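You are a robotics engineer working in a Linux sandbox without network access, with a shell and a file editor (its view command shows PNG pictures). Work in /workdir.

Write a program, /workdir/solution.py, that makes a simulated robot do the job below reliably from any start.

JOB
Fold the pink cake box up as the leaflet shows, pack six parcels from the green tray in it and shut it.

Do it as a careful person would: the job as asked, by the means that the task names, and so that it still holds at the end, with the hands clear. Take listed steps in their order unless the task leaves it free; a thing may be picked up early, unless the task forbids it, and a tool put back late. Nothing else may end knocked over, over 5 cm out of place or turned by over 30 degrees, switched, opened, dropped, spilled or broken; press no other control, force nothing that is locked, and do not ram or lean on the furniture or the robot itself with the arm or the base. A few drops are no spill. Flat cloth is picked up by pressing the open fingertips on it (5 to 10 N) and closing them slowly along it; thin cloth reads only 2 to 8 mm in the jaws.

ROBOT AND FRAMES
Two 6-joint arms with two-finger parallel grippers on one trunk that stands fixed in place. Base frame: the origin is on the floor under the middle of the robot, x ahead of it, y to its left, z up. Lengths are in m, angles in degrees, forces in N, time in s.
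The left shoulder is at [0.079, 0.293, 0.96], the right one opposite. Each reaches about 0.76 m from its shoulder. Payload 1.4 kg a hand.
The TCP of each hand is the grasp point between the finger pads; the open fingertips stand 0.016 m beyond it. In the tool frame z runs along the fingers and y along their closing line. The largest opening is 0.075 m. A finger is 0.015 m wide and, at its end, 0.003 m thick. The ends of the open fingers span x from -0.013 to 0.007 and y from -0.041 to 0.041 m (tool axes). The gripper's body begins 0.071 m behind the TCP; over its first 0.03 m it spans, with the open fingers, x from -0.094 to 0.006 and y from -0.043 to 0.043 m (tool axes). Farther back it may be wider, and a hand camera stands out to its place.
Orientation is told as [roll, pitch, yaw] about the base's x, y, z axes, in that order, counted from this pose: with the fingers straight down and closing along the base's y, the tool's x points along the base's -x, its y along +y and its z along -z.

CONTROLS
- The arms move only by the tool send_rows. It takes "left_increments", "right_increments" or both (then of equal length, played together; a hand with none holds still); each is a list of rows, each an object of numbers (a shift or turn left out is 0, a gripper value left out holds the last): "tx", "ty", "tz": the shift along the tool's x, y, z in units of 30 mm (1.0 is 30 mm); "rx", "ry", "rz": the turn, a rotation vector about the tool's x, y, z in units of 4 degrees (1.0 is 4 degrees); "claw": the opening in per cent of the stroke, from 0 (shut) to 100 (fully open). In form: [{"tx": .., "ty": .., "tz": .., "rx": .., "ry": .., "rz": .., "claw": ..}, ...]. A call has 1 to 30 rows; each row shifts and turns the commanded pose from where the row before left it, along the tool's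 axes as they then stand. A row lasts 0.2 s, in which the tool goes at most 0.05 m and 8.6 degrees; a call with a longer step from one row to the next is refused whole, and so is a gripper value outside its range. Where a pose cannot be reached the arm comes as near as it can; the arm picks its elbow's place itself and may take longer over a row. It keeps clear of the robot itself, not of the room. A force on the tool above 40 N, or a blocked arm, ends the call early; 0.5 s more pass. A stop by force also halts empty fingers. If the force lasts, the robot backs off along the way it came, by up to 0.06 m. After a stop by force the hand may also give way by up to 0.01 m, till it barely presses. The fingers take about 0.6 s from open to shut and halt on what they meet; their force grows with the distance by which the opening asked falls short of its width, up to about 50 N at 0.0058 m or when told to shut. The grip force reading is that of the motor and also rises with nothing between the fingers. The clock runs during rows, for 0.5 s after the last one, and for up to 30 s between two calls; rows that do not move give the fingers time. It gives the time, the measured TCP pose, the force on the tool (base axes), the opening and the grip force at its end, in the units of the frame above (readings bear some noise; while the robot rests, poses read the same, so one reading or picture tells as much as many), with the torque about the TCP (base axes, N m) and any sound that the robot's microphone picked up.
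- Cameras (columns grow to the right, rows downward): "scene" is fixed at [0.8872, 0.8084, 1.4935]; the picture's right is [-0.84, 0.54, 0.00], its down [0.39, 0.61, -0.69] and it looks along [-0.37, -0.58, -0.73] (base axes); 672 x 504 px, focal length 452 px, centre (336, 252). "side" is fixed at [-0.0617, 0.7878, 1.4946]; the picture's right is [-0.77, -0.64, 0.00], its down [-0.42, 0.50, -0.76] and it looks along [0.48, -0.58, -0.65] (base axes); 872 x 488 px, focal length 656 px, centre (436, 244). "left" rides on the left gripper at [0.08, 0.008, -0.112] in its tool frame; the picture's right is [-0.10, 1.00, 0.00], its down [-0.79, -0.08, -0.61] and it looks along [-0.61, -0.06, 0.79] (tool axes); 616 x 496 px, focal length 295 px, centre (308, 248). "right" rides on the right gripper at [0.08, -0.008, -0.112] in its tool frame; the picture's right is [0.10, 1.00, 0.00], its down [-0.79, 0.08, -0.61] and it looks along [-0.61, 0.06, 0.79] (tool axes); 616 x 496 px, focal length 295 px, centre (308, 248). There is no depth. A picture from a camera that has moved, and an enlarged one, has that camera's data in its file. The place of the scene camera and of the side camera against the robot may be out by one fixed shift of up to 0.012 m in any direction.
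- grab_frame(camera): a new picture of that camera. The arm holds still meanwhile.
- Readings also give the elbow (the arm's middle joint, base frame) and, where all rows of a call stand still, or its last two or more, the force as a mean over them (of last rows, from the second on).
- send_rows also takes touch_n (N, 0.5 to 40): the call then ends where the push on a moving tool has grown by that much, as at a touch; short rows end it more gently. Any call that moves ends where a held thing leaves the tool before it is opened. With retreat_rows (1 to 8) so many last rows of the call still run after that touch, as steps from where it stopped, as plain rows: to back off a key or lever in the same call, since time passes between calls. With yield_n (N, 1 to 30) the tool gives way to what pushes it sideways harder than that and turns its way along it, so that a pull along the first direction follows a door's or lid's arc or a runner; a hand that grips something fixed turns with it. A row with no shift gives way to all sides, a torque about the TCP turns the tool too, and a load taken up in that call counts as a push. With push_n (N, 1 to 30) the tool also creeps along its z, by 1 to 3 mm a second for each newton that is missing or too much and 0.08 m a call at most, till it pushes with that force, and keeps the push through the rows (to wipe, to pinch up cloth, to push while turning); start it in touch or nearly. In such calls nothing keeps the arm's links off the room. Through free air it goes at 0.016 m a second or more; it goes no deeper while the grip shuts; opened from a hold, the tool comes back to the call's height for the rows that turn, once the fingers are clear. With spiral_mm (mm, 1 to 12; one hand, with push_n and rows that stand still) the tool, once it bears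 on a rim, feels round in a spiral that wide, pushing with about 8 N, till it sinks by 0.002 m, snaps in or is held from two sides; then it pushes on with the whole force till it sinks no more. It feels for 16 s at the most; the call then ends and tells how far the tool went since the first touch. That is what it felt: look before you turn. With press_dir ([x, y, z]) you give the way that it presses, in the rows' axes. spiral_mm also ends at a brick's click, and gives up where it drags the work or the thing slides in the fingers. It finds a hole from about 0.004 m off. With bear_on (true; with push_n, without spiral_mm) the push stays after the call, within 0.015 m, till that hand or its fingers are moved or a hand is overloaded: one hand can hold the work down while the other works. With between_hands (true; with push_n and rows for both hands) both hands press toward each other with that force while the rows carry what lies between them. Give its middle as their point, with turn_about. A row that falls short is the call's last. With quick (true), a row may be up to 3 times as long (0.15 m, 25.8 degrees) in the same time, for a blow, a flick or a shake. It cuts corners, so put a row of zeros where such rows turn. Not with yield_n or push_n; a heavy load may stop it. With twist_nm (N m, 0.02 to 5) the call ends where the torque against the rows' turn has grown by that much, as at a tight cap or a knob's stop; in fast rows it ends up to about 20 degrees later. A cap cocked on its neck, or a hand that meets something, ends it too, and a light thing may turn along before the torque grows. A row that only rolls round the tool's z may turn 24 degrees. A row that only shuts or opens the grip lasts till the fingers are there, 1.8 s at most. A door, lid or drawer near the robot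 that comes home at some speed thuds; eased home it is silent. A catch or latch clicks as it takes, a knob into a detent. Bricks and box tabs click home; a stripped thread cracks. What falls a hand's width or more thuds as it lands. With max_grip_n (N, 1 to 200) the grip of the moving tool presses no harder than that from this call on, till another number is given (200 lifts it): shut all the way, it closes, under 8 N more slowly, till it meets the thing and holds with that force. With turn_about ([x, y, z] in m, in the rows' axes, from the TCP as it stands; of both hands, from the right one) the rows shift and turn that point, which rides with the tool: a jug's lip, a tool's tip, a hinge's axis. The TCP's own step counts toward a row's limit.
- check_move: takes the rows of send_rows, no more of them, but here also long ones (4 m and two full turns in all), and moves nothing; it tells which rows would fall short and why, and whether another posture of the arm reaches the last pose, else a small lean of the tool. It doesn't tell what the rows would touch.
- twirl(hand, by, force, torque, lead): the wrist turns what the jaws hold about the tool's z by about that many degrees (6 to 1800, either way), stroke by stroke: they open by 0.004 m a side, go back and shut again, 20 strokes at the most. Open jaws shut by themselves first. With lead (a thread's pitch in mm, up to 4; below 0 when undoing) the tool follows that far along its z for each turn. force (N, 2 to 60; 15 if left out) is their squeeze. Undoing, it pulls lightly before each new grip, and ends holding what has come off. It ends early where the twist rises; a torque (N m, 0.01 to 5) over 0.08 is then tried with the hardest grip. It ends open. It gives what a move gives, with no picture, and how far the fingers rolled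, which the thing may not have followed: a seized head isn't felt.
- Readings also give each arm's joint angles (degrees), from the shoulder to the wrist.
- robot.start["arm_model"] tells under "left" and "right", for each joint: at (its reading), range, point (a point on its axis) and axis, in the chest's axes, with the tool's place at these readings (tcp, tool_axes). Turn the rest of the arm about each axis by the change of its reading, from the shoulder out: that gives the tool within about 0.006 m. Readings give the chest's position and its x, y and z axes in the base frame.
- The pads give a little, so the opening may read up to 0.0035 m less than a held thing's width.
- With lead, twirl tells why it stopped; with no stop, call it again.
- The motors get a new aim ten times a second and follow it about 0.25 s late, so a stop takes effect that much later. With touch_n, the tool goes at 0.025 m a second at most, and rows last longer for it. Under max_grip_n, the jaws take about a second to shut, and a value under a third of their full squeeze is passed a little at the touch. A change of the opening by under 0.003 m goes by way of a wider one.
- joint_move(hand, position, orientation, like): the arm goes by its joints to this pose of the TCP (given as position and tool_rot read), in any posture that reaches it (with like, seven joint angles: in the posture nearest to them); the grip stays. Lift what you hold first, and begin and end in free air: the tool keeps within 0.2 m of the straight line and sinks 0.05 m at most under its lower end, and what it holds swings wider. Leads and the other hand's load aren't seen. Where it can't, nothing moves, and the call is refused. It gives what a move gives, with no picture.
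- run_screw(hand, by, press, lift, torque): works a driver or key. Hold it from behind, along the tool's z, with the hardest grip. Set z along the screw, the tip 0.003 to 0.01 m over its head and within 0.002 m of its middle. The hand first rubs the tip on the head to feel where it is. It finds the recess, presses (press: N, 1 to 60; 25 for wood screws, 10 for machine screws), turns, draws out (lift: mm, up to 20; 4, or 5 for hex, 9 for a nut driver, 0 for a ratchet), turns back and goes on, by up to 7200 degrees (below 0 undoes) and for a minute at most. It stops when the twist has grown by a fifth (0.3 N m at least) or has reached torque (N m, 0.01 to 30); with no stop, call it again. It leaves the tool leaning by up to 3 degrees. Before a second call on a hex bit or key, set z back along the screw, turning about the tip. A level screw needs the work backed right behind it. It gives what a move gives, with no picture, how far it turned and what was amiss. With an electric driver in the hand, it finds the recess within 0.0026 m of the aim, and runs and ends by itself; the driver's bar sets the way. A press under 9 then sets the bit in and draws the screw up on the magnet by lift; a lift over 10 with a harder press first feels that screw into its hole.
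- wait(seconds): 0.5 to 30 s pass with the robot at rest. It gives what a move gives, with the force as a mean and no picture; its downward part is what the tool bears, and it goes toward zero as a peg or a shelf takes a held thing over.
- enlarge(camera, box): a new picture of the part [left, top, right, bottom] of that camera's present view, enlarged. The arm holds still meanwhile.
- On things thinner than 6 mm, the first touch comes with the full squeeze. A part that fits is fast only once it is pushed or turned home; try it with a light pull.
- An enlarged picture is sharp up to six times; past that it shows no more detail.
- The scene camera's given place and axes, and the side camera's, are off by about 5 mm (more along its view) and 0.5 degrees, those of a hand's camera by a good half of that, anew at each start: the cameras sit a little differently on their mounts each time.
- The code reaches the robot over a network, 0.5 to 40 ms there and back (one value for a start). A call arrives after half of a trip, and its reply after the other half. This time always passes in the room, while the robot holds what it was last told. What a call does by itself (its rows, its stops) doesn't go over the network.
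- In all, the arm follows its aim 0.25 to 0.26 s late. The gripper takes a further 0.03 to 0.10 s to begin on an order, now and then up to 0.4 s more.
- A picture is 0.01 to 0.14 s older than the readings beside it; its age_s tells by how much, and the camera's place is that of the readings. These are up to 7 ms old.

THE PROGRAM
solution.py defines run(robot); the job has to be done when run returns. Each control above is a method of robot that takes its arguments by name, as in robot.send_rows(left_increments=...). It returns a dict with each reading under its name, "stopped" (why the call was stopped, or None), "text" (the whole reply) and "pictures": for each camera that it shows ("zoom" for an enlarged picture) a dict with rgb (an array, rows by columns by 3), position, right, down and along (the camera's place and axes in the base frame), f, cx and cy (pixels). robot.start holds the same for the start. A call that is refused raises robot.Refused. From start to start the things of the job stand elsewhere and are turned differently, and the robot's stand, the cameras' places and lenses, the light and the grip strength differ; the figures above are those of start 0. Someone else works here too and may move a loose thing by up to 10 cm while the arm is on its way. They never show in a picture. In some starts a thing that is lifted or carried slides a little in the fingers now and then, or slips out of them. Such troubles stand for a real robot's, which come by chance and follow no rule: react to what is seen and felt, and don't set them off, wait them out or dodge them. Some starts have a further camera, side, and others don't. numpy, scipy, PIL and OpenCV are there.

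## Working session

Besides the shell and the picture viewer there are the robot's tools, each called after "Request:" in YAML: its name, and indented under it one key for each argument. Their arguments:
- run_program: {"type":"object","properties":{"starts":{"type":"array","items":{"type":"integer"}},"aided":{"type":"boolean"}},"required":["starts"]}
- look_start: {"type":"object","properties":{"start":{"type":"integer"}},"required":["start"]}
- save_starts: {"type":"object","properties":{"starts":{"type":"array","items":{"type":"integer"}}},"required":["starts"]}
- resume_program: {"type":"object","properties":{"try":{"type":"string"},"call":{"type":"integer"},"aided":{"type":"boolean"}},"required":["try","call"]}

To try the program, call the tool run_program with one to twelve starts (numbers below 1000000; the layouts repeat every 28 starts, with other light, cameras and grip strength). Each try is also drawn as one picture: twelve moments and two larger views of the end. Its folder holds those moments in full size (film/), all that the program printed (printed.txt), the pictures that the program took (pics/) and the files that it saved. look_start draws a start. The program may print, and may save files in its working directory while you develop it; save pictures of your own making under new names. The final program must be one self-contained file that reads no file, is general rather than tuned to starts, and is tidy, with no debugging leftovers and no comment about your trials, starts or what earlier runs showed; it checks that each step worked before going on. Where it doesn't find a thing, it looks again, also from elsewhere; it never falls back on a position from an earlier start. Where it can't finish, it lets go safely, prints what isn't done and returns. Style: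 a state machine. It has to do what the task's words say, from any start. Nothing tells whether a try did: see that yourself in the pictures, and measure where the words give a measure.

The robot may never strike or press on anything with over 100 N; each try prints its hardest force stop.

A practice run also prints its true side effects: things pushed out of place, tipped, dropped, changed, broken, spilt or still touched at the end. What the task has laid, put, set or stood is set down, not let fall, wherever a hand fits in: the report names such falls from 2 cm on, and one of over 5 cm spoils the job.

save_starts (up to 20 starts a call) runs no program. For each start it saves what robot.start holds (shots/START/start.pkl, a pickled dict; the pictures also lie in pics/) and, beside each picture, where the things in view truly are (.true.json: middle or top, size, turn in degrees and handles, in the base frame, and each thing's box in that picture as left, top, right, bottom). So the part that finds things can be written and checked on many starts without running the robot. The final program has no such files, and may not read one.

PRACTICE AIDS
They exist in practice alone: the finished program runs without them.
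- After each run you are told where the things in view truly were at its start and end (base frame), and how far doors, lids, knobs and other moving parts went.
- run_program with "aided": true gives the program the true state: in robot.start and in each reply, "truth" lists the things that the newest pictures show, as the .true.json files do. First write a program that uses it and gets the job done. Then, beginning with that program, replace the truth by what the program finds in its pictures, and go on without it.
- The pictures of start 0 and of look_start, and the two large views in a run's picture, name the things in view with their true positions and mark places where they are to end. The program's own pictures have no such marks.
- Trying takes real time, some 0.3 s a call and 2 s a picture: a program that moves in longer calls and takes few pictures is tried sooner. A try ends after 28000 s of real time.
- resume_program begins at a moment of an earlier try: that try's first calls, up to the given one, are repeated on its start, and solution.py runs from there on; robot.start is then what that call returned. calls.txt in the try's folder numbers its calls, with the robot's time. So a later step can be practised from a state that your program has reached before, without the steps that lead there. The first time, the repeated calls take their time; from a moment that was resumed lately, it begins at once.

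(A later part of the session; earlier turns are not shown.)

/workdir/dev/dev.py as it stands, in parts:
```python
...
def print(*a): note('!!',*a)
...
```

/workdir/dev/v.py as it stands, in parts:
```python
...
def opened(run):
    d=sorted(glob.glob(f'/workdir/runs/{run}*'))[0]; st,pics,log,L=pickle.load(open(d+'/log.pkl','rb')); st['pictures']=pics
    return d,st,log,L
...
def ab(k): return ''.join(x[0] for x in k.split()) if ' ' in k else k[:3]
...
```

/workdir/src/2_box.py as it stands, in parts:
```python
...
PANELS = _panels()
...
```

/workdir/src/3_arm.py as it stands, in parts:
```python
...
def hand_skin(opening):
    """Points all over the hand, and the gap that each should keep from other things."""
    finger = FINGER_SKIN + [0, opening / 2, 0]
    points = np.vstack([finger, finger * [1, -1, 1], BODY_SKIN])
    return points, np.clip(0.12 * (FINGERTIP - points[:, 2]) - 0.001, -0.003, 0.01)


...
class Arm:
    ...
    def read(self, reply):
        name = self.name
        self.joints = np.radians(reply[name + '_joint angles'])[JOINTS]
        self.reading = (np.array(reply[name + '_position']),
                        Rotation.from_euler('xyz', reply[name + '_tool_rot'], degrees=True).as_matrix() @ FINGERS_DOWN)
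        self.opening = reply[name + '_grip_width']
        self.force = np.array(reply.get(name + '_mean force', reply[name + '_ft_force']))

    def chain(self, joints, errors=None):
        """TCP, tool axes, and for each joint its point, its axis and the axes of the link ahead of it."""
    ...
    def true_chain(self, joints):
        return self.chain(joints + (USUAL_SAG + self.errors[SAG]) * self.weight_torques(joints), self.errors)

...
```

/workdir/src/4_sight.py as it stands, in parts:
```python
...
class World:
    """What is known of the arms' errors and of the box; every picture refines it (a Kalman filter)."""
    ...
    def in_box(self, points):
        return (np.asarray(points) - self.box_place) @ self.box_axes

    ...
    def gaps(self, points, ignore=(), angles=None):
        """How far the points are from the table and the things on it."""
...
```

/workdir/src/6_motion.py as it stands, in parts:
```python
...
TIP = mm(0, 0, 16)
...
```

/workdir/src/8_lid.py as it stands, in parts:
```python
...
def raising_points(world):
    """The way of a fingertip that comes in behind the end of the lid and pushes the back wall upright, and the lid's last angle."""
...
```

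```bash
cd /workdir; sed -n 140,228p src/4_sight.py; sed -n 293,420p src/4_sight.py; cat > /tmp/t.py <<'E'
__name__='x'
exec(open('/workdir/dev/v.py').read())
for run,n in (('073_start46',679),('073_start31',455),('073_start38',499),('073_start32',528),('073_start33',535),('071_start12',711)):
    d,st,log,L=opened(run); w=World(st); x=[e for e in log if e['n']==n-1][0]; w.state[:]=x['state']; a=w.arms['left']; a.read(x['reply']); R=a.chain(x['aims']['left'])[1]; R=a.true_chain(x['aims']['left'])[1]
    pts=raising_points(w)[0]; skin,_=hand_skin(0); s=''
    for p in pts[:9]:
        tcp=p-R@TIP; P=tcp+skin@R.T
        g={h:w.gaps(P[None],set(PANELS)-{h},{'back':43,'lid':0})[0] for h in('lid','tuck','near wing','far wing')}
        h=min(g,key=lambda h:g[h].min()); s+=' | %s %s %.0f %s'%((w.in_box(p)[1:]*1e3).round(),ab(h),g[h].min()*1e3,(skin[g[h].argmin()]*1e3).round())
    print(run,s)
E
python3 /tmp/t.py
```

```text
class World:
    """What is known of the arms' errors and of the box; every picture refines it (a Kalman filter)."""

    def __init__(self, start):
        self.state, self.cover = np.zeros(STATES), np.zeros((STATES, STATES))
        self.arms = {name: Arm(name, start, self.state[part]) for name, part in ERRORS.items()}
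        for name, part in ERRORS.items():
            self.cover[part, part] = self.arms[name].error_spread()
        self.doubt(SCENE, [np.radians(0.6)] * 3 + [0.01] * 3)
        self.doubt(BOX, [1e-3] * 3 + [1e-4] * 3)
        self.doubt(CREASES, [0.3] * len(HINGES))
        self.state[BOX.stop - 1] = TABLE + CARD / 2
        self.blocks, self.loose, self.table_edge = {}, {}, 0.

    def doubt(self, part, spread):
        self.cover[part, part] += np.diag(np.square(spread))

    def box_may_move(self, distance, degrees):
        self.doubt(BOX, [0, 0, np.radians(degrees), distance, distance, 0])

    def expect(self, hinge, angle, spread):
        k = CREASES.start + HINGES.index(hinge)
        self.state[k], self.cover[k], self.cover[:, k] = angle, 0, 0
        self.cover[k, k] = spread ** 2
        self.loose = {hinges: ballot for hinges, ballot in self.loose.items() if hinge not in hinges}

    def loosen(self, hinge, least, most):
        self.loosen_together([hinge], np.arange(least, most + 0.1, 2)[:, None])

    def loosen_together(self, hinges, options):
        """From now on, the pictures vote on which of these sets of angles the creases have."""
        options = np.array(options, float)
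        for hinge, angles in zip(hinges, options.T):
            self.expect(hinge, np.median(angles), 30)
        self.loose[tuple(hinges)] = options, np.zeros(len(options))

    @property
    def angles(self):
        return dict(zip(HINGES, self.state[CREASES]))

    @property
    def box_axes(self):
        tilt_x, tilt_y, yaw = self.state[BOX][:3]
        return turn([tilt_x, tilt_y, 0]) @ turn([0, 0, yaw])

    @property
    def box_place(self):
        return self.state[BOX][3:].copy()

    @property
    def box_lie(self):
        """The box's x, y and turn on the table."""
        return np.array([*self.box_place[:2], np.degrees(self.state[BOX][2])])

    @box_lie.setter
    def box_lie(self, lie):
        self.state[BOX][2:5] = np.radians(lie[2]), lie[0], lie[1]

    def move_box(self, pivot, shift, degrees):
        place = pivot + about(UP, degrees) @ (self.box_place - pivot) + shift
        self.box_lie = *place[:2], self.box_lie[2] + degrees

    def outline(self, panels=tuple(PANELS)):
        """The corners of these panels in the room."""
        return np.vstack([PANELS[name][3] @ fold[:, :2].T + shift for name, (fold, shift) in self.frames().items() if name in panels])

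    def in_room(self, points):
        return self.box_place + np.asarray(points) @ self.box_axes.T

    def in_box(self, points):
        return (np.asarray(points) - self.box_place) @ self.box_axes

    def frames(self, angles=None):
        axes, place = self.box_axes, self.box_place
        return {name: (axes @ fold, place + axes @ shift)
                for name, (fold, shift) in panel_frames(angles or self.angles).items()}

    def gaps(self, points, ignore=(), angles=None):
        """How far the points are from the table and the things on it."""
        gaps = points[..., 2] - TABLE - CARD
        for name, (fold, shift) in self.frames(angles).items():
            outline = PANELS[name][3]
            if name not in ignore and (outline @ fold[2, :2]).max() + shift[2] > TABLE + 0.006:
                low, high = np.r_[outline.min(0), -CARD / 2], np.r_[outline.max(0), CARD / 2]
                gaps = np.minimum(gaps, gap_to_block((points - shift) @ fold, low, high))
        for place, axes, half in self.blocks.values():
            gaps = np.minimum(gaps, gap_to_block((points - place) @ axes, -half, half))
        return gaps
    def fresh_play(self):
        self.state[PLAY], self.cover[PLAY], self.cover[:, PLAY] = 0, 0, 0
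        self.doubt(PLAY, [np.radians(0.12)] * 3 + [0.0004] * 3)

    def fit_box(self, view, reaches):
        """Lay the model's edges on those in the picture. Returns the share found and the number looked for."""
        self.fresh_play()
        before, known = self.state.copy(), np.linalg.inv(self.cover)
        coarse, fine = blurred(view.pinkness, 2) / 0.02, blurred(view.pinkness, 1) / 0.025
        blue, magenta = blurred(view.log[..., 2], 0.7) / 0.05, blurred(np.clip(view.magenta, -0.2, 0.3), 1) / 0.04
        for reach in reaches:
            view.locate()
            frames = self.frames()
            edges = self.edges(view, frames)
            if len(edges.points) < 20:
                self.state[:] = before
                return 0., len(edges.points)
            offsets, strengths = np.select(
                [edges.banded, edges.flat, edges.cut, True],
                [find_steps(image, edges.pixels, edges.normals, reach, image is view.bands)
                 for image in (view.bands, *((coarse, coarse) if reach > 6 else (blue, fine)), magenta)])
            slopes = self.edge_slopes(view, frames, edges.points, edges.normals, edges.owner)
            trust, step = np.clip(strengths, 0, 1), np.zeros(STATES)
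            for _ in range(5):
                misses = offsets - slopes @ step
                weights = trust / (1 + (4 * misses / reach) ** 2) ** 2 / (reach / 2.5) ** 2
                information = known + slopes.T @ (slopes * weights[:, None])
                step = np.linalg.solve(information, slopes.T @ (weights * offsets) - known @ (self.state - before))
            self.state += step
        self.cover = np.linalg.inv(information)
        self.cover = (self.cover + self.cover.T) / 2
        view.locate()
        return np.mean((np.abs(misses) < 1.2 + 0.0003 * view.f / view.depth(edges.points)) & (trust > 0.5)), len(misses)

    def search_place(self, view, distance, degrees):
        """Try places and turns of the box for the best match with the picture."""
        edges = self.edges(view, self.frames(), ~edges_of(carried_by(self.unseen())))
        if len(edges.points) < 20:
            return
        points, normals, banded = (v[::1 + len(v) // 150] for v in (edges.points, edges.normals, edges.banded))
        match = view.edge_match(max(3, 0.09 * distance * view.f / np.median(view.depth(points))))
        steps, middle, best = np.linspace(-distance, distance, 21), points.mean(0), (-np.inf,)
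        shifts = np.stack(np.meshgrid(steps, steps, [0.]), -1).reshape(-1, 3)
        for yaw in np.linspace(-degrees, degrees, 11):
            turned = middle + (points - middle) @ about(UP, yaw).T
            scores = (match(view.project(turned + shifts[:, None]), normals, banded)
                      - 8 * np.linalg.norm(shifts, axis=1) / distance - 8 * abs(yaw) / degrees)
            if scores.max() > best[0]:
                best = scores.max(), shifts[scores.argmax()], yaw
        self.move_box(middle, *best[1:])

    def search_table(self, view, margin=40):
        """Of all places and likely turns of the box, take those in which it covers the most pink in a picture from afar."""
        pink = np.pad(view.pink, margin)
        for yaws in (range(-84, 85, 12), range(-16, 17, 4), range(-6, 7, 2)):
            start, pixel, found = self.box_lie, view.project(self.box_place), []
            for yaw in yaws:
                self.box_lie = start + [0, 0, yaw]
                scores = cv2.matchTemplate(pink, view.silhouette(self.frames(), COARSE).astype(np.float32), cv2.TM_CCORR)
                _, score, _, corner = cv2.minMaxLoc(scores)
                found.append((score, *view.on_level(pixel + COARSE * (np.array(corner) - margin), TABLE)[:2], wrapped(start[2] + yaw)))
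            self.box_lie = max(found)[1:]

    def unseen(self):
        return [hinge for hinges, (_, votes) in self.loose.items() if not votes.any() for hinge in hinges]

    def search_creases(self, view):
        """Add the picture's votes for the angles of the loose creases."""
        edge_match, unseen = view.edge_match(3), self.unseen()
        for hinges, (options, votes) in list(self.loose.items()):
            mine, votes = edges_of(carried_by(hinges)), votes.copy()
            scale = (np.median(view.depth(self.outline(carried_by(hinges)))) / view.f) ** 2 / 6e-5
            for k, option in enumerate(options):
                frames = self.frames({**self.angles, **dict(zip(hinges, option))})
                edges = self.edges(view, frames, mine)
                votes[k] += scale * view.area_match(frames) + (edge_match(edges.pixels, edges.normals, edges.banded)[0] if len(edges.pixels) else 0)
            if np.ptp(votes) > 3:
                best = options[votes.argmax()]
                if hinges[0] in unseen or np.abs(best - [self.angles[hinge] for hinge in hinges]).max() > 5:
                    for hinge, angle in zip(hinges, best):
                        self.expect(hinge, angle, 4)
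                self.loose[hinges] = options, votes - votes.max()

    def study(self, view, distance=0.02, reaches=(8, 5, 5, 3, 3, 3), askew=0):
        """Learn from a picture where the box is, within this distance of where it was. Returns False if it is not there."""
        before = best = self.state.copy(), self.cover.copy(), dict(self.loose)
        needed, counts = 0.42, []
        for search in sorted({0, min(distance, 0.02), distance}):
            self.recall(view, *before)
            self.doubt(CREASES, [0.5] * len(HINGES))
            if askew:
                self.aim_roughly(view, askew)
            if search > 0.02:
                self.search_place(view, search, 200 * search)
            if search:
                self.search_place(view, 0.02, 5)
            if distance:
                self.box_may_move(0.004, 1.5)
            self.search_creases(view)
            share, count = self.fit_box(view, reaches)
            counts.append(count)
            if share > needed and count > 30:
                best, needed = (self.state.copy(), self.cover.copy(), dict(self.loose)), share + 0.06
            if needed > 0.9:
                break
        self.recall(view, *best)
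        return best is not before or counts[0] <= 30

    def recall(self, view, state, cover, loose):
        self.state[:], self.cover, self.loose = state, cover.copy(), dict(loose)
        view.locate()

    def aim_roughly(self, view, degrees):
        """Turn a camera of uncertain aim till the card's outline falls on pink."""
        pinkness, edges = blurred(view.pinkness, 2.5), self.edges(view, self.frames())
        rays = np.column_stack([(edges.pixels - view.centre) / view.f, np.ones(len(edges.pixels))])
        steps = np.radians(np.arange(-degrees, degrees + 0.1))

        def score(change):
            turned = rays @ turn(change)
            moved = view.centre + view.f * turned[:, :2] / turned[:, 2:]
            return (sample(pinkness, moved - 4 * edges.normals) - sample(pinkness, moved + 4 * edges.normals)).sum()

        if len(rays) > 20:
            best = max(((a, b, c) for a in steps for b in steps for c in np.radians([-3, 0, 3])), key=score)
            self.measure(view.slopes[:3], view.axes @ best, np.radians(1.5))
            view.locate()

073_start46  | [251. 202.] tuc 30 [ 6.  3. 16.] | [272. 154.] tuc -0 [-14.  -4.   8.] | [254. 137.] tuc -1 [ 6. -8. -9.] | [241. 125.] tuc -1 [  6.   7. -33.] | [220. 125.] lid -1 [ 6. -3. 16.] | [208. 134.] lid 8 [ 6.  3. 16.] | [194. 144.] lid 26 [ 6.  3. 16.] | [176. 151.] tuc 39 [  7.  55. -64.] | [158. 158.] tuc 55 [  7.  55. -64.]
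073_start31  | [251. 202.] tuc 31 [ 6.  3. 16.] | [272. 154.] tuc -0 [-14.  -4.   8.] | [254. 137.] tuc -1 [-20.   8.  -9.] | [241. 125.] tuc -1 [-11.  12. -25.] | [220. 125.] lid -1 [ 6. -3. 16.] | [208. 134.] lid 8 [ 6.  3. 16.] | [194. 144.] lid 26 [ 6.  3. 16.] | [176. 151.] tuc 41 [  7.  55. -64.] | [158. 158.] tuc 56 [  7.  55. -64.]
073_start38  | [251. 202.] tuc 31 [ 6.  3. 16.] | [272. 154.] tuc -0 [-1. -6. -0.] | [254. 137.] tuc -0 [-8. -6. -0.] | [241. 125.] tuc -1 [-19.  10. -17.] | [220. 125.] lid -1 [-7.  3. 16.] | [208. 134.] lid 9 [ 6.  3. 16.] | [194. 144.] lid 26 [ 6.  3. 16.] | [176. 151.] tuc 40 [  7.  55. -64.] | [158. 158.] tuc 56 [  7.  55. -64.]
073_start32  | [251. 202.] tuc 31 [ 6.  3. 16.] | [272. 154.] tuc -0 [-14.  -4.   8.] | [254. 137.] tuc -1 [ 6. -8. -9.] | [241. 125.] tuc -1 [  6.   7. -33.] | [220. 125.] lid -1 [ 6. -3. 16.] | [208. 134.] lid 8 [ 6.  3. 16.] | [194. 144.] lid 26 [ 6.  3. 16.] | [176. 151.] tuc 40 [  7.  55. -64.] | [158. 158.] tuc 56 [  7.  55. -64.]
073_start33  | [251. 202.] tuc 31 [ 6.  3. 16.] | [272. 154.] tuc -0 [-14.  -4.   8.] | [254. 137.] tuc -0 [-14.   0.  -0.] | [241. 125.] tuc -1 [-11.  12. -25.] | [220. 125.] lid -1 [ 6. -3. 16.] | [208. 134.] lid 9 [ 6.  3. 16.] | [194. 144.] lid 26 [ 6.  3. 16.] | [176. 151.] tuc 41 [  7.  55. -64.] | [158. 158.] tuc 56 [  7.  55. -64.]
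071_start12  | [294. 160.] tuc 19 [-14.  -4.   8.] | [303. 108.] tuc 15 [  7. -55. -64.] | [280.  96.] tuc 1 [  7. -33. -64.] | [265.  88.] tuc -1 [ -2. -24. -66.] | [245.  94.] tuc -1 [-12. -15. -33.] | [236. 105.] tuc -1 [  7.  11. -64.] | [224. 118.] tuc -1 [  6.  12. -25.] | [209. 131.] lid 6 [ 6.  3. 16.] | [194. 143.] lid 25 [ 6.  3. 16.]
```

```bash
cd /workdir; sed -i 's/    pts=raising_points(w)\[0\]/    w.state[:]=[e for e in log if e["n"]==n-2][0]["state"]; pts=raising_points(w)[0]/' /tmp/t.py; python3 /tmp/t.py; ls runs/073_start46/film; grep -n "^67[5-9]\|^68[0-3]" runs/073_start46/calls.txt | cut -c1-200
```

```text
073_start46  | [339.  67.] tuc 30 [-73. -55. -64.] | [328.  16.] lid 11 [ 6.  3. 16.] | [303.  14.] tuc 1 [ -96.  -55. -100.] | [286.  12.] tuc -1 [-96. -55. -82.] | [272.  26.] tuc -1 [ -27.  -55. -100.] | [270.  41.] lid -1 [-27. -55. -73.] | [265.  58.] tuc -1 [-85. -11. -64.] | [257.  77.] tuc -1 [-16. -22. -64.] | [246.  94.] tuc -1 [-70.  18. -41.]
073_start31  | [338.  70.] tuc 28 [-62. -55. -64.] | [327.  19.] lid 14 [ 6.  3. 16.] | [302.  16.] tuc -1 [ -96.  -55. -100.] | [286.  15.] tuc -0 [-96. -55. -73.] | [272.  28.] tuc -1 [ -39.  -36. -118.] | [269.  43.] tuc -1 [-73. -33. -64.] | [264.  60.] lid -1 [  7. -55. -64.] | [256.  78.] tuc -1 [ -2. -24. -66.] | [245.  95.] tuc -1 [-11.   0. -58.]
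073_start38  | [340.  66.] tuc 31 [-73. -55. -64.] | [328.  15.] lid 10 [ 6.  3. 16.] | [303.  13.] tuc 3 [ -96.  -55. -100.] | [286.  12.] tuc 0 [-96. -55. -91.] | [272.  25.] lid -1 [-73. -55. -64.] | [270.  40.] lid -1 [-39. -55. -64.] | [265.  58.] tuc -1 [-61. -24. -66.] | [257.  76.] tuc -1 [-16. -22. -64.] | [247.  93.] tuc -1 [-27.   0. -50.]
073_start32  | [339.  67.] tuc 29 [-73. -55. -64.] | [328.  16.] lid 11 [ 6.  3. 16.] | [303.  14.] tuc 1 [ -96.  -55. -100.] | [286.  12.] tuc -1 [-96. -55. -82.] | [272.  26.] tuc -1 [ -27.  -55. -100.] | [270.  41.] lid -1 [-27. -55. -73.] | [265.  58.] tuc -1 [-85. -11. -64.] | [257.  76.] tuc -1 [-16. -22. -64.] | [246.  94.] tuc -1 [-70.  18. -41.]
073_start33  | [336.  78.] tuc 29 [-39. -55. -64.] | [327.  27.] tuc 18 [-96. -55. -82.] | [302.  24.] tuc -0 [-96. -55. -91.] | [285.  21.] tuc 0 [-96. -55. -64.] | [271.  35.] lid -1 [-39. -55. -73.] | [267.  50.] tuc -1 [-77. -24. -66.] | [261.  67.] tuc -1 [-62. -11. -64.] | [251.  85.] tuc -1 [-55.  -7. -33.] | [240. 102.] tuc -1 [-27.   0. -25.]
071_start12  | [339.  67.] tuc 30 [-73. -55. -64.] | [328.  16.] lid 11 [ 6.  3. 16.] | [303.  14.] tuc 1 [ -96.  -55. -100.] | [286.  12.] tuc -1 [-96. -55. -82.] | [272.  26.] tuc -1 [ -27.  -55. -100.] | [270.  41.] lid -1 [-27. -55. -73.] | [265.  58.] tuc -1 [-85. -11. -64.] | [257.  76.] tuc -1 [-36. -20. -50.] | [246.  94.] tuc -1 [-36.   0. -41.]
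00_0s.png
01_49s.png
02_100s.png
03_166s.png
04_268s.png
05_422s.png
06_647s.png
07_800s.png
08_992s.png
09_1224s.png
10_1505s.png
11_1778s.png
675:675 1114.5 s grab_frame
676:676 1114.9 s enlarge
677:677 1116.8 s send_rows
678:678 1122.0 s send_rows
679:679 1130.5 s wait
680:680 1135.5 s send_rows
681:681 1137.1 s send_rows
682:682 1142.0 s send_rows
683:683 1146.4 s send_rows
```

```bash
cd /workdir; for s in 31 49 38; do echo == $s; cat runs/073_start$s/log.txt | sed -n '/STATE shut/,$p' | cut -c1-150 | head -24; done; n=$(grep -m1 "STATE shut" runs/073_start31/log.txt | cut -d' ' -f1); python3 dev/v.py 073_start31 $n 2000 bac,lid,tuc,nw,fw | cut -c1-190
```

```text
== 31
766 STATE shut t=1352 [407 217 -11] nea=90 far=89 rim=84 inn=96 fro=89 nfe=90 ffe=90 nbe=89
770   see r tuck_in 0.79,0.79/169  d [-3  0 -1] e [-16  -1   0] tuc=69(92)
792   see l find_box 0.31,0.55,0.19/165  d [-17   2  -3] e [-22   1   0] bac=69 lid=59(60) tuc=49(101) nbe=90(98)
792 !! Trying to shut the lid: the lid does not stay down
792 STATE recover t=1408 [386 214 -14] nea=89 nw=90 fw=93 rim=84 inn=96 nbe=98 lid=60 tuc=101
795   see l find_box 0.40,0.05,0.16/135 BAD d [0 0 0] e [5 0 1] bac=69(52) lid=59(57) tuc=49(93)
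798   see l find_box 0.29,0.34,0.31/238 BAD d [0 0 0] e [5 0 1] bac=69 lid=59(58) tuc=49(92)
803   see l find_box 0.56,0.61,0.36/185  d [-6  7  1] e [-12  -4   0] bac=89(57) lid=95(60) tuc=86(92)
803 STATE shut t=1428 [369 210 -15] nea=89 nw=90 fw=93 bac=57 nbe=89 fbe=90 lid=60 tuc=92
812   see l find_box 0.07,0.13,0.32/91 BAD d [0 0 0] e [-12  89  -7] bac=62(53) lid=38(62) tuc=50(92)
815   see l find_box 0.10,0.25,0.29/108 BAD d [0 0 0] e [-12  89  -7] bac=62(53) lid=38(58) tuc=50(92)
821   see l find_box 0.12,0.33,0.38/120 BAD d [0 0 0] e [-14  -9 -83] bac=62(54) lid=38(58) tuc=50(92)
825   see l find_box 0.16,0.48,0.45/173  d [-5 17 -7] e [-19   7 -90] bac=88(54) lid=88(58) tuc=86(92)
825 STATE leave t=1486 [362 128 -98] far=89 nw=90 fw=92 rim=84 bac=54 fbe=90 lid=58 tuc=92
826 END done t=1490
== 49
1267 STATE shut t=2027 [406 223 -11] far=89 rim=84 inn=95 fro=89 bac=40 ffe=90 nbe=89 fbe=90
1271   see r tuck_in 0.93/123  d [-1  0  0] e [0 0 0]
1290   see l find_box 0.07,0.06,0.25/142 BAD d [0 0 0] e [17 56  8] bac=62(90) lid=38(34) tuc=50(65) nw=88(81)
1293   see l find_box 0.12,0.14,0.69/143  d [-19 -54  -7] e [-2  2  1] bac=44(42) lid=18(19) tuc=50(65) nw=87(81)
1293 !! Trying to shut the lid: the lid does not stay down
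1293 STATE recover t=2074 [385 165 -18] nea=91 nw=81 fw=88 rim=84 bac=42 nbe=89 lid=19 tuc=65
1296   see l find_box 0.78,0.73,0.73/304  d [ 2 -1 -1] e [-1  0  0] bac=42(42) lid=19(19) tuc=50(65)
1296 STATE shut t=2080 [386 163 -19] nea=91 nw=81 fw=88 rim=84 bac=42 nbe=89 lid=19 tuc=65
1300   see r tuck_in 0.79,0.74/187  d [-1  0  0] e [-1  1  0] bac=42 lid=19(19) tuc=53(65)
1313 STOP both<tuck_in<shut_lid<shut stopped in row 3 (left hand): the force on the tool passed its limit a
1315 STOP press_lid<shut_lid<shut stopped in row 3 (left hand): the force on the tool passed its limit a
1320   see l find_box 0.08,0.09,0.09/167 BAD d [0 0 0] e [18 48  2] bac=62(88) lid=38(35) tuc=50(65) nw=86(75)
1323   see l find_box 0.20,0.27,0.65/131  d [-21 -46  -1] e [-4  1  0] bac=44(42) lid=19(20) tuc=50(65) nw=86(75)
1323 !! Trying to shut the lid: the lid does not stay down
1323 STATE recover t=2125 [363 113 -21] nea=89 nw=75 fw=88 rim=84 bac=42 nbe=89 lid=20 tuc=65
1326   see l find_box 0.73,0.71,0.71/325  d [ 2 -1 -1] e [-1  0  0] rim=78(84) bac=42(42) lid=20(20) tuc=51(65) nw=86(75)
1326 STATE shut t=2131 [366 112 -21] nea=89 nw=75 fw=88 rim=84 bac=42 nbe=89 lid=20 tuc=65
1330   see r tuck_in 0.63,0.66/168  d [-1  0  0] e [-2  0  0] rim=78(84) bac=42 lid=20(20) tuc=51(65)
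1343 STOP both<tuck_in<shut_lid<shut stopped in row 2 (left hand): the force on the tool passed its limit a
1345 STOP press_lid<shut_lid<shut stopped in row 4 (left hand): the force on the tool passed its limit a
1350   see l find_box 0.08,0.40,0.14/132 BAD d [0 0 0] e [-2 48 -3] rim=78(84) bac=62(30) lid=38(82) tuc=50(91) nw=85(72)
1353   see l find_box 0.23,0.23,0.52/172  d [ 16 -46   2] e [-2  3  0] rim=78(84) bac=37(50) lid=63(45) tuc=51(66) nw=85(72)
1353 !! Trying to shut the lid: the lid does not stay down
1353 END recover t=2182
== 38
781 STATE shut t=1346 [403 210 -12] nea=90 far=89 rim=80 inn=98 fro=90 nfe=90 ffe=90 nbe=89
785   see r tuck_in 0.89/183  d [-2  0 -1] e [ 2 -5 -2] tuc=70(86)
807   see l find_box 0.74,0.77,0.77/155  d [ 4 -2 -2] e [ 2 -5 -1] bac=88 lid=89(90) tuc=86(89)
807 STATE leave t=1401 [404 203 -15] nea=90 nw=95 rim=81 inn=98 nfe=90 nbe=89 lid=90 tuc=89
808 END done t=1406
767 travel l19 [-2 308 141] F[-2 -2 1] w0.0/39 box[13 2 -1 -0] nw=92 fw=94 bac=35 lid=-1 tuc=92 
768 travel r18 [1 -115 60] F[-1 -1 2] w0.0/41 box[13 2 -1 -0] lid=-1 tuc=92 
771 tuck_in r6 [-0 -91 34] F[-2 -3 0] w0.0/41 box[16 4 -1 0] tuc=92 
772 settle r2 [0 -92 32] F[0 -0 2] w0.0/41 box[16 4 -1 0] tuc=92 
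773 tuck_in l19 [-1 60 185] F[3 1 1] w0.0/40 box[20 2 -1 -2] nw=92 lid=13 tuc=92 
774 tuck_in l9 [-0 27 100] F[-1 0 3] w0.0/39 box[20 2 -1 -2] nw=92 lid=51 tuc=92 
775 tuck_in r5 [3 -112 135] F[0 0 -2] w0.0/41 box[20 2 -1 -2] nw=92 fw=94 bac=90 lid=51 tuc=92 
776 tuck_in l3 [-1 29 84] F[-1 -0 4] w0.0/39 box[19 3 -1 -2] nw=92 fw=94 bac=90 lid=60 tuc=92 
777 both l5 [-1 29 84] F[0 -1 3] w0.0/39 r5 [-2 -87 108] F[-1 -1 2] w0.0/40 box[19 3 -1 -2] nw=92 bac=90 lid=60 tuc=92 
778 both l3 [-1 28 83] F[-0 1 2] w0.0/39 r3 [-1 -80 99] F[-2 -4 0] w0.0/40 box[19 3 -1 -2] nw=92 bac=90 lid=61 tuc=92 
779 both l3 [-1 28 82] F[-3 -0 5] w0.0/39 r3 [0 -69 96] F[-3 -5 2] w0.0/41 box[19 3 -1 -2] nw=92 bac=90 lid=62 tuc=104 
780 both l2 [-1 27 82] F[-0 1 5] w0.0/39 r2 [1 -64 96] F[-3 -6 1] w0.0/41 box[19 3 -1 -2] nw=92 bac=90 lid=62 tuc=113 
781 both l3 [-1 25 76] F[1 3 6] w0.0/39 r3 [1 -66 82] F[-0 -1 2] w0.0/40 box[19 3 -1 -2] nw=92 bac=90 lid=68 tuc=116 
782 both l3 [-1 22 69] F[-0 1 5] w0.0/39 r3 [2 -68 65] F[-2 -3 1] w0.0/41 box[19 3 -1 -2] bac=90 lid=75 tuc=122 
783 both l4 [-2 20 63] F[-0 2 8] w0.0/40 r4 [1 -71 60] F[-1 -2 0] w0.0/40 box[19 3 -1 -2] bac=90 lid=80 tuc=124 
784 tuck_in r4 [4 -143 87] F[2 2 -1] w0.0/41 box[20 2 -1 -2] nw=92 bac=90 lid=82 tuc=96 
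785 press_lid l5 [-2 20 53] F[-0 -0 4] w0.0/39 box[20 2 -1 -2] nw=92 bac=90 lid=91 
786 press_lid l3 [-3 20 52] F[1 -0 4] w0.0/40 box[20 2 -1 -2] nw=92 bac=90 lid=92 
787 press_lid l [-3 20 51] F[1 0 5] w0.0/40 box[20 2 -1 -2] nw=92 bac=90 lid=92 
788 press_lid l8 [9 21 185] F[1 1 -1] w0.0/39 box[20 2 -1 -2] nw=92 lid=59 tuc=92 
789 travel r17 [-1 -644 187] F[2 -1 -0] w0.0/41 box[20 2 -1 -2] nw=92 fw=93 bac=62 lid=60 tuc=92 
790 travel l9 [-18 13 174] F[10 -2 20] w0.0/39 box[6 2 -1 -3] nw=90 fw=93 lid=61 tuc=101 
793 travel l20 [-10 82 176] F[0 0 1] w0.0/39 box[-5 -1 -1 -1] nw=90 fw=93 bac=52 lid=57 tuc=93 
796 travel l16 [-65 -10 218] F[3 -1 1] w0.0/39 box[-5 -1 -1 -1] nw=90 fw=93 lid=58 tuc=92 
799 travel l21 [-153 175 193] F[-3 -1 -1] w0.0/39 box[-5 -1 -1 -1] nw=90 fw=93 bac=54 lid=58 tuc=92 
801 travel l9 [-35 47 186] F[-0 1 1] w0.0/39 box[3 12 -1 1] nw=90 fw=93 bac=58 lid=60 tuc=92 
804 travel l5 [-6 15 107] F[-3 3 9] w0.0/40 box[28 -57 -1 6] nw=90 fw=92 bac=57 lid=64 tuc=92 
805 press_lid l11 [-3 19 59] F[-2 5 14] w0.0/39 box[35 -82 -1 7] nw=90 fw=92 bac=53 lid=66 tuc=92 
806 press_lid l3 [-2 19 58] F[-3 6 15] w0.0/39 box[35 -82 -1 7] nw=90 fw=92 bac=53 lid=66 tuc=92 
807 press_lid l [-1 28 46] F[-1 2 5] w0.0/39 box[35 -83 -1 7] nw=90 fw=92 bac=51 lid=66 tuc=92 
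808 press_lid l8 [4 24 180] F[1 0 -1] w0.0/39 box[35 -83 -1 7] nw=90 fw=92 bac=54 lid=58 tuc=92 
809 travel l30 [-41 -5 165] F[0 1 1] w0.0/40 box[35 -83 -1 7] nw=90 fw=92 bac=53 lid=62 tuc=92 
810 travel l1 [-37 -7 164] F[-0 0 2] w0.0/39 box[35 -83 -1 7] nw=90 fw=92 bac=53 lid=62 tuc=92 
813 travel l9 [-9 -9 233] F[2 -1 0] w0.0/39 box[35 -83 -1 7] nw=90 fw=92 bac=53 lid=58 tuc=92 
816 travel l30 [-145 177 195] F[-0 -0 2] w0.0/39 box[35 -83 -1 7] nw=90 fw=92 bac=53 lid=58 tuc=92 
817 travel l1 [-141 179 194] F[-0 -0 2] w0.0/39 box[35 -83 -1 7] nw=90 fw=92 bac=53 lid=58 tuc=92 
819 travel l25 [-66 -26 195] F[-2 -3 -0] w0.0/39 box[-10 13 -1 83] nw=90 fw=92 bac=54 lid=58 tuc=92 
822 travel l30 [-34 -39 233] F[1 -1 -1] w0.0/40 box[-10 13 -1 83] nw=90 fw=92 bac=54 lid=58 tuc=92 
823 travel l9 [-47 33 272] F[1 -2 -0] w0.0/39 box[-10 13 -1 83] nw=90 fw=92 bac=54 lid=58 tuc=92 
826 travel l16 [-307 -141 193|-245 -100 193] F[-2 2 1] w74.6/0 box[5 20 -1 90] nw=90 fw=92 bac=54 lid=58 tuc=92 
```

```bash
cd /workdir; python3 dev/v.py 073_start49 1267 1292 bac,lid,tuc,nw,fw,nea,far,nbe,fbe | cut -c1-200; grep "STATE" runs/073_start49/log.txt | sed -n '/STATE back/,$p' | cut -c1-120 | head -5;  for s in 32 33 43 53; do cat runs/073_start$s/log.txt | sed -n '/STATE shut/,$p' | cut -c1-150 | head -24; done; grep "STATE shut" runs/071*/log.txt | cut -c1-150
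```

```text
1268 travel l22 [6 276 177] F[2 3 1] w0.0/39 box[-1 -1 -1 0] far=89 nw=87 fw=88 bac=40 nbe=89 fbe=90 lid=5 tuc=66 
1269 travel r18 [-3 -116 57] F[-1 -2 2] w0.0/39 box[-1 -1 -1 0] nea=92 lid=5 tuc=66 
1272 tuck_in r6 [-0 -93 30] F[-3 -3 2] w0.0/39 box[-0 -0 -1 0] far=89 lid=5 tuc=66 
1273 tuck_in l16 [5 58 183] F[3 2 1] w0.0/39 box[3 -4 -1 -4] nw=87 lid=13 tuc=66 
1274 tuck_in l9 [11 36 103] F[-4 4 14] w0.0/40 box[3 -4 -1 -4] nw=87 fw=88 lid=41 
1275 tuck_in r5 [3 -112 133] F[-0 1 -2] w0.0/38 box[3 -4 -1 -4] nw=86 fw=88 bac=90 nbe=90 fbe=90 lid=41 tuc=66 
1276 tuck_in l3 [17 44 90] F[-6 6 22] w0.0/39 box[3 -5 -1 -4] nw=85 fw=88 bac=91 nbe=90 fbe=90 lid=41 tuc=66 
1277 both l5 [18 44 90] F[-4 6 20] w0.0/39 r5 [-2 -87 110] F[0 -0 2] w0.0/40 box[4 -4 -1 -4] fw=88 bac=91 fbe=90 lid=41 tuc=66 
1278 both l3 [18 44 89] F[-3 6 21] w0.0/39 r3 [-2 -80 99] F[-2 -4 2] w0.0/39 box[4 -4 -1 -4] fw=88 bac=91 fbe=91 lid=41 tuc=66 
1279 both l3 [17 44 88] F[-4 6 19] w0.0/39 r3 [-1 -65 98] F[-2 -3 1] w0.0/39 box[4 -4 -1 -4] fw=88 bac=91 fbe=91 lid=41 tuc=66 
1280 both l2 [17 44 88] F[-3 6 19] w0.0/39 r2 [0 -61 98] F[-3 -4 2] w0.0/39 box[4 -4 -1 -4] fw=88 bac=91 fbe=91 lid=41 tuc=66 
1281 both l3 [15 42 84] F[-4 9 26] w0.0/39 r3 [1 -63 84] F[0 -1 2] w0.0/40 box[5 -5 -1 -4] fw=88 bac=91 lid=41 tuc=66 
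1282 both l3 [15 37 77] F[-5 7 23] w0.0/40 r3 [2 -64 68] F[-0 -0 2] w0.0/40 box[3 -22 -1 -6] bac=91 lid=41 tuc=66 
1283 both l4 [14 37 70] F[-6 9 27] w0.0/39 r4 [4 -64 68] F[-0 1 3] w0.0/40 box[3 -23 -1 -6] bac=91 lid=41 tuc=66 
1284 tuck_in r4 [4 -141 86] F[3 2 -2] w0.0/39 box[4 -23 -1 -6] bac=91 nbe=95 fbe=95 lid=41 
1285 press_lid l5 [12 31 58] F[-2 5 19] w0.0/39 box[-2 -46 -1 -7] bac=91 nbe=94 fbe=94 lid=41 
1286 press_lid l8 [14 22 178] F[0 0 -1] w0.0/40 box[-5 -58 -1 -8] fw=88 lid=28 tuc=65 
1287 travel r17 [5 -649 191] F[2 -0 -0] w0.0/39 box[-5 -58 -1 -8] nea=91 nw=81 fw=88 bac=74 nbe=89 fbe=90 lid=28 tuc=65 
1288 travel l9 [-59 -3 156] F[-2 2 2] w0.0/40 box[-5 -58 -1 -8] nea=91 nw=81 fw=88 bac=90 nbe=90 lid=34 tuc=65 
1291 travel l11 [-5 -14 232] F[3 -1 1] w0.0/39 box[-5 -58 -1 -8] nea=91 nw=81 fw=88 bac=42 nbe=89 lid=19 tuc=65 
1011 STATE back t=1581 [399 226 -15] nea=92 nw=87 fw=88 nbe=88 fbe=88 tuc=51
1049 STATE count t=1664 [404 222 -11] nea=92 nw=87 rim=84 bac=40 nbe=89 fbe=90 lid=5 tuc=66
1068 STATE take t=1704 [404 222 -11] nea=92 nw=87 fw=88 bac=40 nbe=89 lid=5 tuc=66
1078 STATE put t=1722 [404 222 -11] nea=92 far=89 rim=84 inn=95 fro=89 nfe=90 ffe=90
1085 STATE take t=1731 [406 221 -11] far=89 fw=88 rim=84 inn=95 bac=40 ffe=90 nbe=89 fbe=90
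812 STATE shut t=1375 [407 224  -9] nea=89 far=89 rim=81 inn=98 fro=90 nfe=90 ffe=90 fbe=90
816   see r tuck_in 0.99/130  d [-2  1 -1] e [ 4 -4 -2]
837   see l find_box 0.83,0.83,0.69/149  d [ 2 -1 -3] e [ 2 -4 -1] bac=88 lid=91(95) tuc=86(85)
837 STATE leave t=1429 [406 221 -13] nea=90 nw=89 rim=81 inn=98 nfe=90 nbe=90 lid=95 tuc=85
838 END done t=1434
806 STATE shut t=1357 [416 228 -11] nea=90 far=89 rim=83 inn=96 fro=90 nfe=90 ffe=90 fbe=89
810   see r tuck_in 0.91/228  d [-4  0  0] e [-11   0   0]
832   see l find_box 0.77,0.72,0.41/184  d [ 3 -1 -3] e [-12  -1   1] bac=88 lid=89(94) tuc=86(86)
832 STATE leave t=1412 [414 223 -13] nea=90 nw=88 rim=83 inn=96 nfe=90 nbe=90 lid=94 tuc=86
833 END done t=1417
1057 STATE shut t=1758 [402 231  -7] nea=91 far=89 rim=83 inn=96 fro=90 nfe=90 ffe=90 fbe=89
1061   see r tuck_in 0.81,0.81/165  d [ 0  0 -1] e [-1  3  0]
1082   see l find_box 0.76,0.75,0.74/131  d [ 1  0 -2] e [-2  2  0] bac=89 lid=91(92) tuc=86(88)
1082 STATE leave t=1813 [402 226  -9] nea=90 nw=92 rim=83 inn=96 nfe=90 nbe=90 lid=92 tuc=88
1083 END done t=1818
779 STATE shut t=1314 [404 227  -9] nea=91 nw=95 fw=93 bac=41 nbe=89 tuc=65
785   see r tuck_in 0.84/201  d [-1  0  0] e [4 1 0]
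807   see l find_box 0.71,0.70,0.73/180  d [ 2  2 -2] e [2 0 0] bac=87 lid=90(95) tuc=86(85)
807 STATE leave t=1377 [404 224 -11] nea=91 nw=94 rim=86 inn=93 fro=89 nfe=90 lid=95 tuc=85
808 END done t=1382
runs/071_start2/log.txt:915 STATE shut t=1494 [375  59  -8] nea=90 far=89 rim=81 inn=98 fro=90 nfe=90 ffe=90 nbe=88
runs/071_start26/log.txt:836 STATE shut t=1407 [366 133  10] nea=90 far=89 rim=86 inn=94 fro=89 bac=37 nbe=89 fbe=90
runs/071_start3/log.txt:846 STATE shut t=1373 [390  97  -3] nea=89 far=89 rim=80 inn=98 fro=90 nfe=90 ffe=90 nbe=88
runs/071_start3/log.txt:875 STATE shut t=1429 [397 102  -6] nea=89 nw=88 rim=87 inn=92 fro=89 nfe=90 lid=54 tuc=31
runs/071_start3/log.txt:907 STATE shut t=1492 [384  22  -5] nea=89 nw=87 rim=87 inn=92 fro=89 nfe=90 lid=53 tuc=44
runs/071_start3/log.txt:936 STATE shut t=1548 [ 389 -109    7] nea=89 nw=86 fw=86 bac=19 nbe=90 fbe=90 lid=89 tuc=45
runs/071_start3/log.txt:946 STATE shut t=1567 [ 390 -113    7] nea=89 nw=86 fw=86 bac=37 nbe=89 fbe=90 lid=52 tuc=44
runs/071_start3/log.txt:977 STATE shut t=1621 [ 402 -213   11] nw=85 fw=85 bac=40 nfe=90 nbe=88 fbe=89 lid=53 tuc=42
```

```bash
cd /workdir; for f in runs/07[13]_start*/log.txt; do echo -n "$(echo $f | cut -c6-16) "; grep "see s look_across" $f | grep -o " [nf]w=[0-9]*([0-9]*)" | awk -F'[=(]' '$2>75{printf "%s",$0}'; grep "see s look_across" $f | grep -o " tuc=[0-9]*([0-9]*)" | tr -d '\n'; echo; done; cat runs/073_start46/log.txt | sed -n '/!! Trying to pack/,$p' | cut -c1-150 | head -20; cat src/9_parcels.py
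```

```text
071_start1/ 
071_start12  nw=95(94) fw=83(84) fw=92(92) tuc=26(27) tuc=42(39) tuc=60(59)
071_start13  nw=82(82) nw=90(90) fw=88(86) fw=95(95) tuc=29(28) tuc=33(32) tuc=54(54)
071_start2/  nw=83(83) nw=86(86) nw=95(95) fw=93(92) tuc=25(26) tuc=28(26) tuc=39(36) tuc=61(61)
071_start23 
071_start24  nw=81(82) nw=90(89) fw=92(93) tuc=27(24) tuc=38(36) tuc=58(56)
071_start26  nw=82(83) nw=87(87) nw=95(95) fw=91(89) tuc=27(26) tuc=40(36) tuc=53(53)
071_start3/  nw=89(89) fw=82(80) fw=93(90) tuc=26(26) tuc=42(41) tuc=59(60)
071_start6/  nw=93(94) fw=88(85) fw=93(93) tuc=30(28) tuc=38(37) tuc=58(57)
071_start7/ 
071_start8/  fw=94(92) tuc=17(15) tuc=30(31) tuc=52(52)
071_start9/  nw=86(86) nw=97(96) fw=85(85) fw=94(94) tuc=32(28) tuc=40(36) tuc=62(57)
073_start28 
073_start31  nw=92(92) fw=85(82) fw=95(94) tuc=28(28) tuc=42(42) tuc=94(92)
073_start32  nw=91(90) fw=87(85) fw=93(92) tuc=34(27) tuc=56(53)
073_start33  nw=88(88) fw=87(86) fw=94(92) tuc=24(24) tuc=43(44) tuc=63(64)
073_start35  nw=89(88) fw=84(81) fw=95(93) tuc=29(25) tuc=42(38) tuc=86(86)
073_start36 
073_start38  nw=84(83) nw=96(96) fw=94(93) tuc=31(29) tuc=42(39) tuc=86(86)
073_start43  nw=87(87) nw=93(92) fw=92(90) tuc=23(23) tuc=37(36) tuc=78(77)
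073_start46  nw=85(84) nw=91(90) fw=90(88) tuc=27(25) tuc=46(42)
073_start49  nw=83(83) nw=89(88) fw=89(88) tuc=33(28) tuc=52(51)
073_start51  nw=83(82) nw=95(94) fw=91(92) tuc=7(7) tuc=31(28) tuc=54(53)
073_start53  nw=81(81) nw=86(85) nw=95(95) fw=94(93) tuc=24(23) tuc=31(32) tuc=54(53)
956 !! Trying to pack the parcels: a parcel is not where it was
956 STATE recover t=1627 [403 218  -9] far=89 rim=87 inn=92 fro=89 bac=40 nfe=90 ffe=90 fbe=90
961   see l find_box 0.91/327  d [-1 -1  0] e [-6  1  1]
961 STATE count t=1634 [402 216  -9] nea=91 nw=90 fw=88 rim=87 bac=40 nbe=89 fbe=90
979 STATE take t=1670 [402 216  -9] nea=91 far=89 rim=87 inn=92 fro=89 nfe=90 ffe=90 fbe=90
982 !! Trying to pack the parcels: a parcel is not where it was
982 STATE recover t=1677 [402 216  -9] nea=91 far=89 rim=87 inn=92 fro=89 nfe=90 ffe=90 nbe=89
987   see l find_box 0.91/309  d [0 0 0] e [-6  1  1] rim=80(87)
987 STATE count t=1685 [402 216  -9] nea=91 nw=90 fw=88 rim=87 bac=40 nbe=89 fbe=90
1005 STATE take t=1720 [402 216  -9] nea=91 far=89 rim=87 inn=92 fro=89 nfe=90 ffe=90 fbe=90
1008 !! Trying to pack the parcels: a parcel is not where it was
1008 STATE recover t=1727 [402 216  -9] nea=91 far=89 rim=87 inn=92 fro=89 nfe=90 ffe=90 nbe=89
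1013   see l find_box 0.89/312  d [0 0 0] e [-6  1  1] rim=79(87)
1013 STATE count t=1735 [402 216  -9] nea=91 nw=90 fw=88 rim=87 bac=40 nbe=89 fbe=90
1031 STATE take t=1771 [402 216  -9] nea=91 far=89 rim=87 inn=92 fro=89 nfe=90 ffe=90 fbe=90
1034 !! Trying to pack the parcels: a parcel is not where it was
1034 END recover t=1778


# ---------------------------------------------------------------- the parcels
PADS = mm(0, 0, 9)
SPOTS = [mm(x, y, 0) for y in (41, -30) for x in (52, -52, 0)]
RELAY = mm(0, -150, 0)
# How a hand has a parcel: its pitch, how far off the parcel's middle, and whether the jaws span its length.
Hold = namedtuple('Hold', 'hand pitch shift lengthwise')
Parcel = namedtuple('Parcel', 'place yaw')


def parcel_block(parcel):
    return parcel.place, about(UP, parcel.yaw), PARCEL / 2


def handiest_hold(world, parcel, hold, leeway):
    """The cost and the pose of the best way to have a parcel so, with the jaws open by a leeway; or None."""
    yaw, motions = parcel.yaw + 90 * hold.lengthwise, []
    for heading, roll in product((yaw, yaw + 180), (0, 5, -5) if hold.lengthwise else (0, 10, -10, 20, -20)):
        tool = about(UP, heading) @ about([1, 0, 0], roll) @ about([0, 1, 0], -hold.pitch) @ FINGERS_DOWN
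        tcp = parcel.place + np.r_[-hold.shift * ray(heading), 0.0015 + 0.02 * abs(ray(roll)[1])] - tool @ PADS
        motions.append((0.6 * abs(roll), [tcp, tcp + 0.07 * UP], [tool] * 2))
    motion = handiest(world, hold.hand, motions, jaws_for(hold, leeway), 0.004, other=[])
    if motion is None:
        return None
    slack = world.arms[hold.hand].reach(np.array(motion[1]), np.array(motion[2]))[1].min()
    return motion[0] + max(15 - slack, 0) + 0.1 * abs(hold.pitch), (motion[1][0], motion[2][0])


def jaws_for(hold, leeway):
    return min(PARCEL[0 if hold.lengthwise else 1] + leeway, STROKE)


def plan_put(world, goal, hold, pivot=24):
    """The cost and the pose with which a held parcel is best set down, pivoting a little in the jaws; or None."""
    puts = [(put[0] + 0.5 * abs(change), put[1]) for change in range(-pivot, pivot + 1, 12)
            if (put := handiest_hold(world, goal, hold._replace(pitch=hold.pitch + change), 0.008))]
    return min(puts, key=lambda put: put[0], default=None)


def plan_hold(world, hand, parcel, goal_for, pivot):
    """The hold with which a hand can best take a parcel to its goal, or None."""
    for shift, lengthwise in ((0, False), (0.018, False), (0, True), (0.011, True)):
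        holds = [(take[0] + put[0], hold) for pitch in (-24, -12, 0, 12, 24, 36, 42, 46) for hold in [Hold(hand, pitch, shift, lengthwise)]
                 if (take := handiest_hold(world, parcel, hold, 0.02)) and (put := plan_put(world, goal_for(hold), hold, pivot))]
        if holds:
            return min(holds, key=lambda option: option[0])[1]
    return None


def parcel_near(view, place, within):
    """The parcel that a picture shows nearest to a place, or None."""
    found = [Parcel(np.r_[at[:2], place[2]], yaw) for at, yaw, _ in find_parcels(view, place, within)]
    return min((parcel for parcel in found if np.linalg.norm(parcel.place - place) < within),
               key=lambda parcel: np.linalg.norm(parcel.place - place), default=None)


def take_parcel(mover, parcel, hold):
    """Look at a parcel from above it, grip it and lift it."""
    hand, take = hold.hand, handiest_hold(mover.world, parcel, hold, 0.02)
    for _ in range(3):
        mover.travel(hand, raised(take[1], 0.055), jaws_for(hold, 0.022))
        mover.rest()
        above, parcel = take[1], parcel_near(mover.view(hand), parcel.place, 0.045)
        if not (take := parcel and handiest_hold(mover.world, parcel, hold, 0.02)):
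            raise Trouble('a parcel is not where it was')
        if np.less(pose_gap(above, take[1]), (0.012, 15)).all():
            break
    else:
        raise Trouble('a parcel is not seen alike twice')
    mover.line(hand, [raised(take[1], 0.033)])
    mover.settle(hand, raised(take[1], 0.03), 0.0015, 2)
    mover.follow(hand, [raised(take[1], height) for height in (0.018, 0.008, 0, 0)])
    mover.grip(hand, 0., max_grip_n=20)
    if not has_parcel(mover, hand) or mover.follow(hand, [raised(take[1], height) for height in (0.005, 0.02, 0.04, 0.065)], carrying=True):
        raise Trouble('a parcel was missed or slipped')


def has_parcel(mover, hand):
    return mover.arms[hand].opening > 0.012 and mover.squeeze(hand) > 4


def put_parcel(mover, goal, hold):
    hand, put = hold.hand, plan_put(mover.world, goal, hold)
    if put is None:
        raise Trouble('there is no room to set the parcel down')
    mover.travel(hand, raised(put[1], 0.065))
    pose, = mover.confirm(hand, put[1])
    if not has_parcel(mover, hand) or mover.follow(hand, [raised(pose, height) for height in (0.05, 0.035, 0.028, 0.028)], carrying=True):
        raise Trouble('a parcel slipped')
    mover.settle(hand, raised(pose, 0.028), 0.0015, 2)
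    if not has_parcel(mover, hand):
        raise Trouble('a parcel slipped')
    mover.follow(hand, [raised(pose, height) for height in (0.017, 0.008, 0.001, -0.002, -0.002)], carrying=True)
    mover.grip(hand, mover.arms[hand].opening + 0.0105, max_grip_n=200)
    mover.follow(hand, [raised(pose, height) for height in (0.005, 0.02, 0.04, 0.065)])
```

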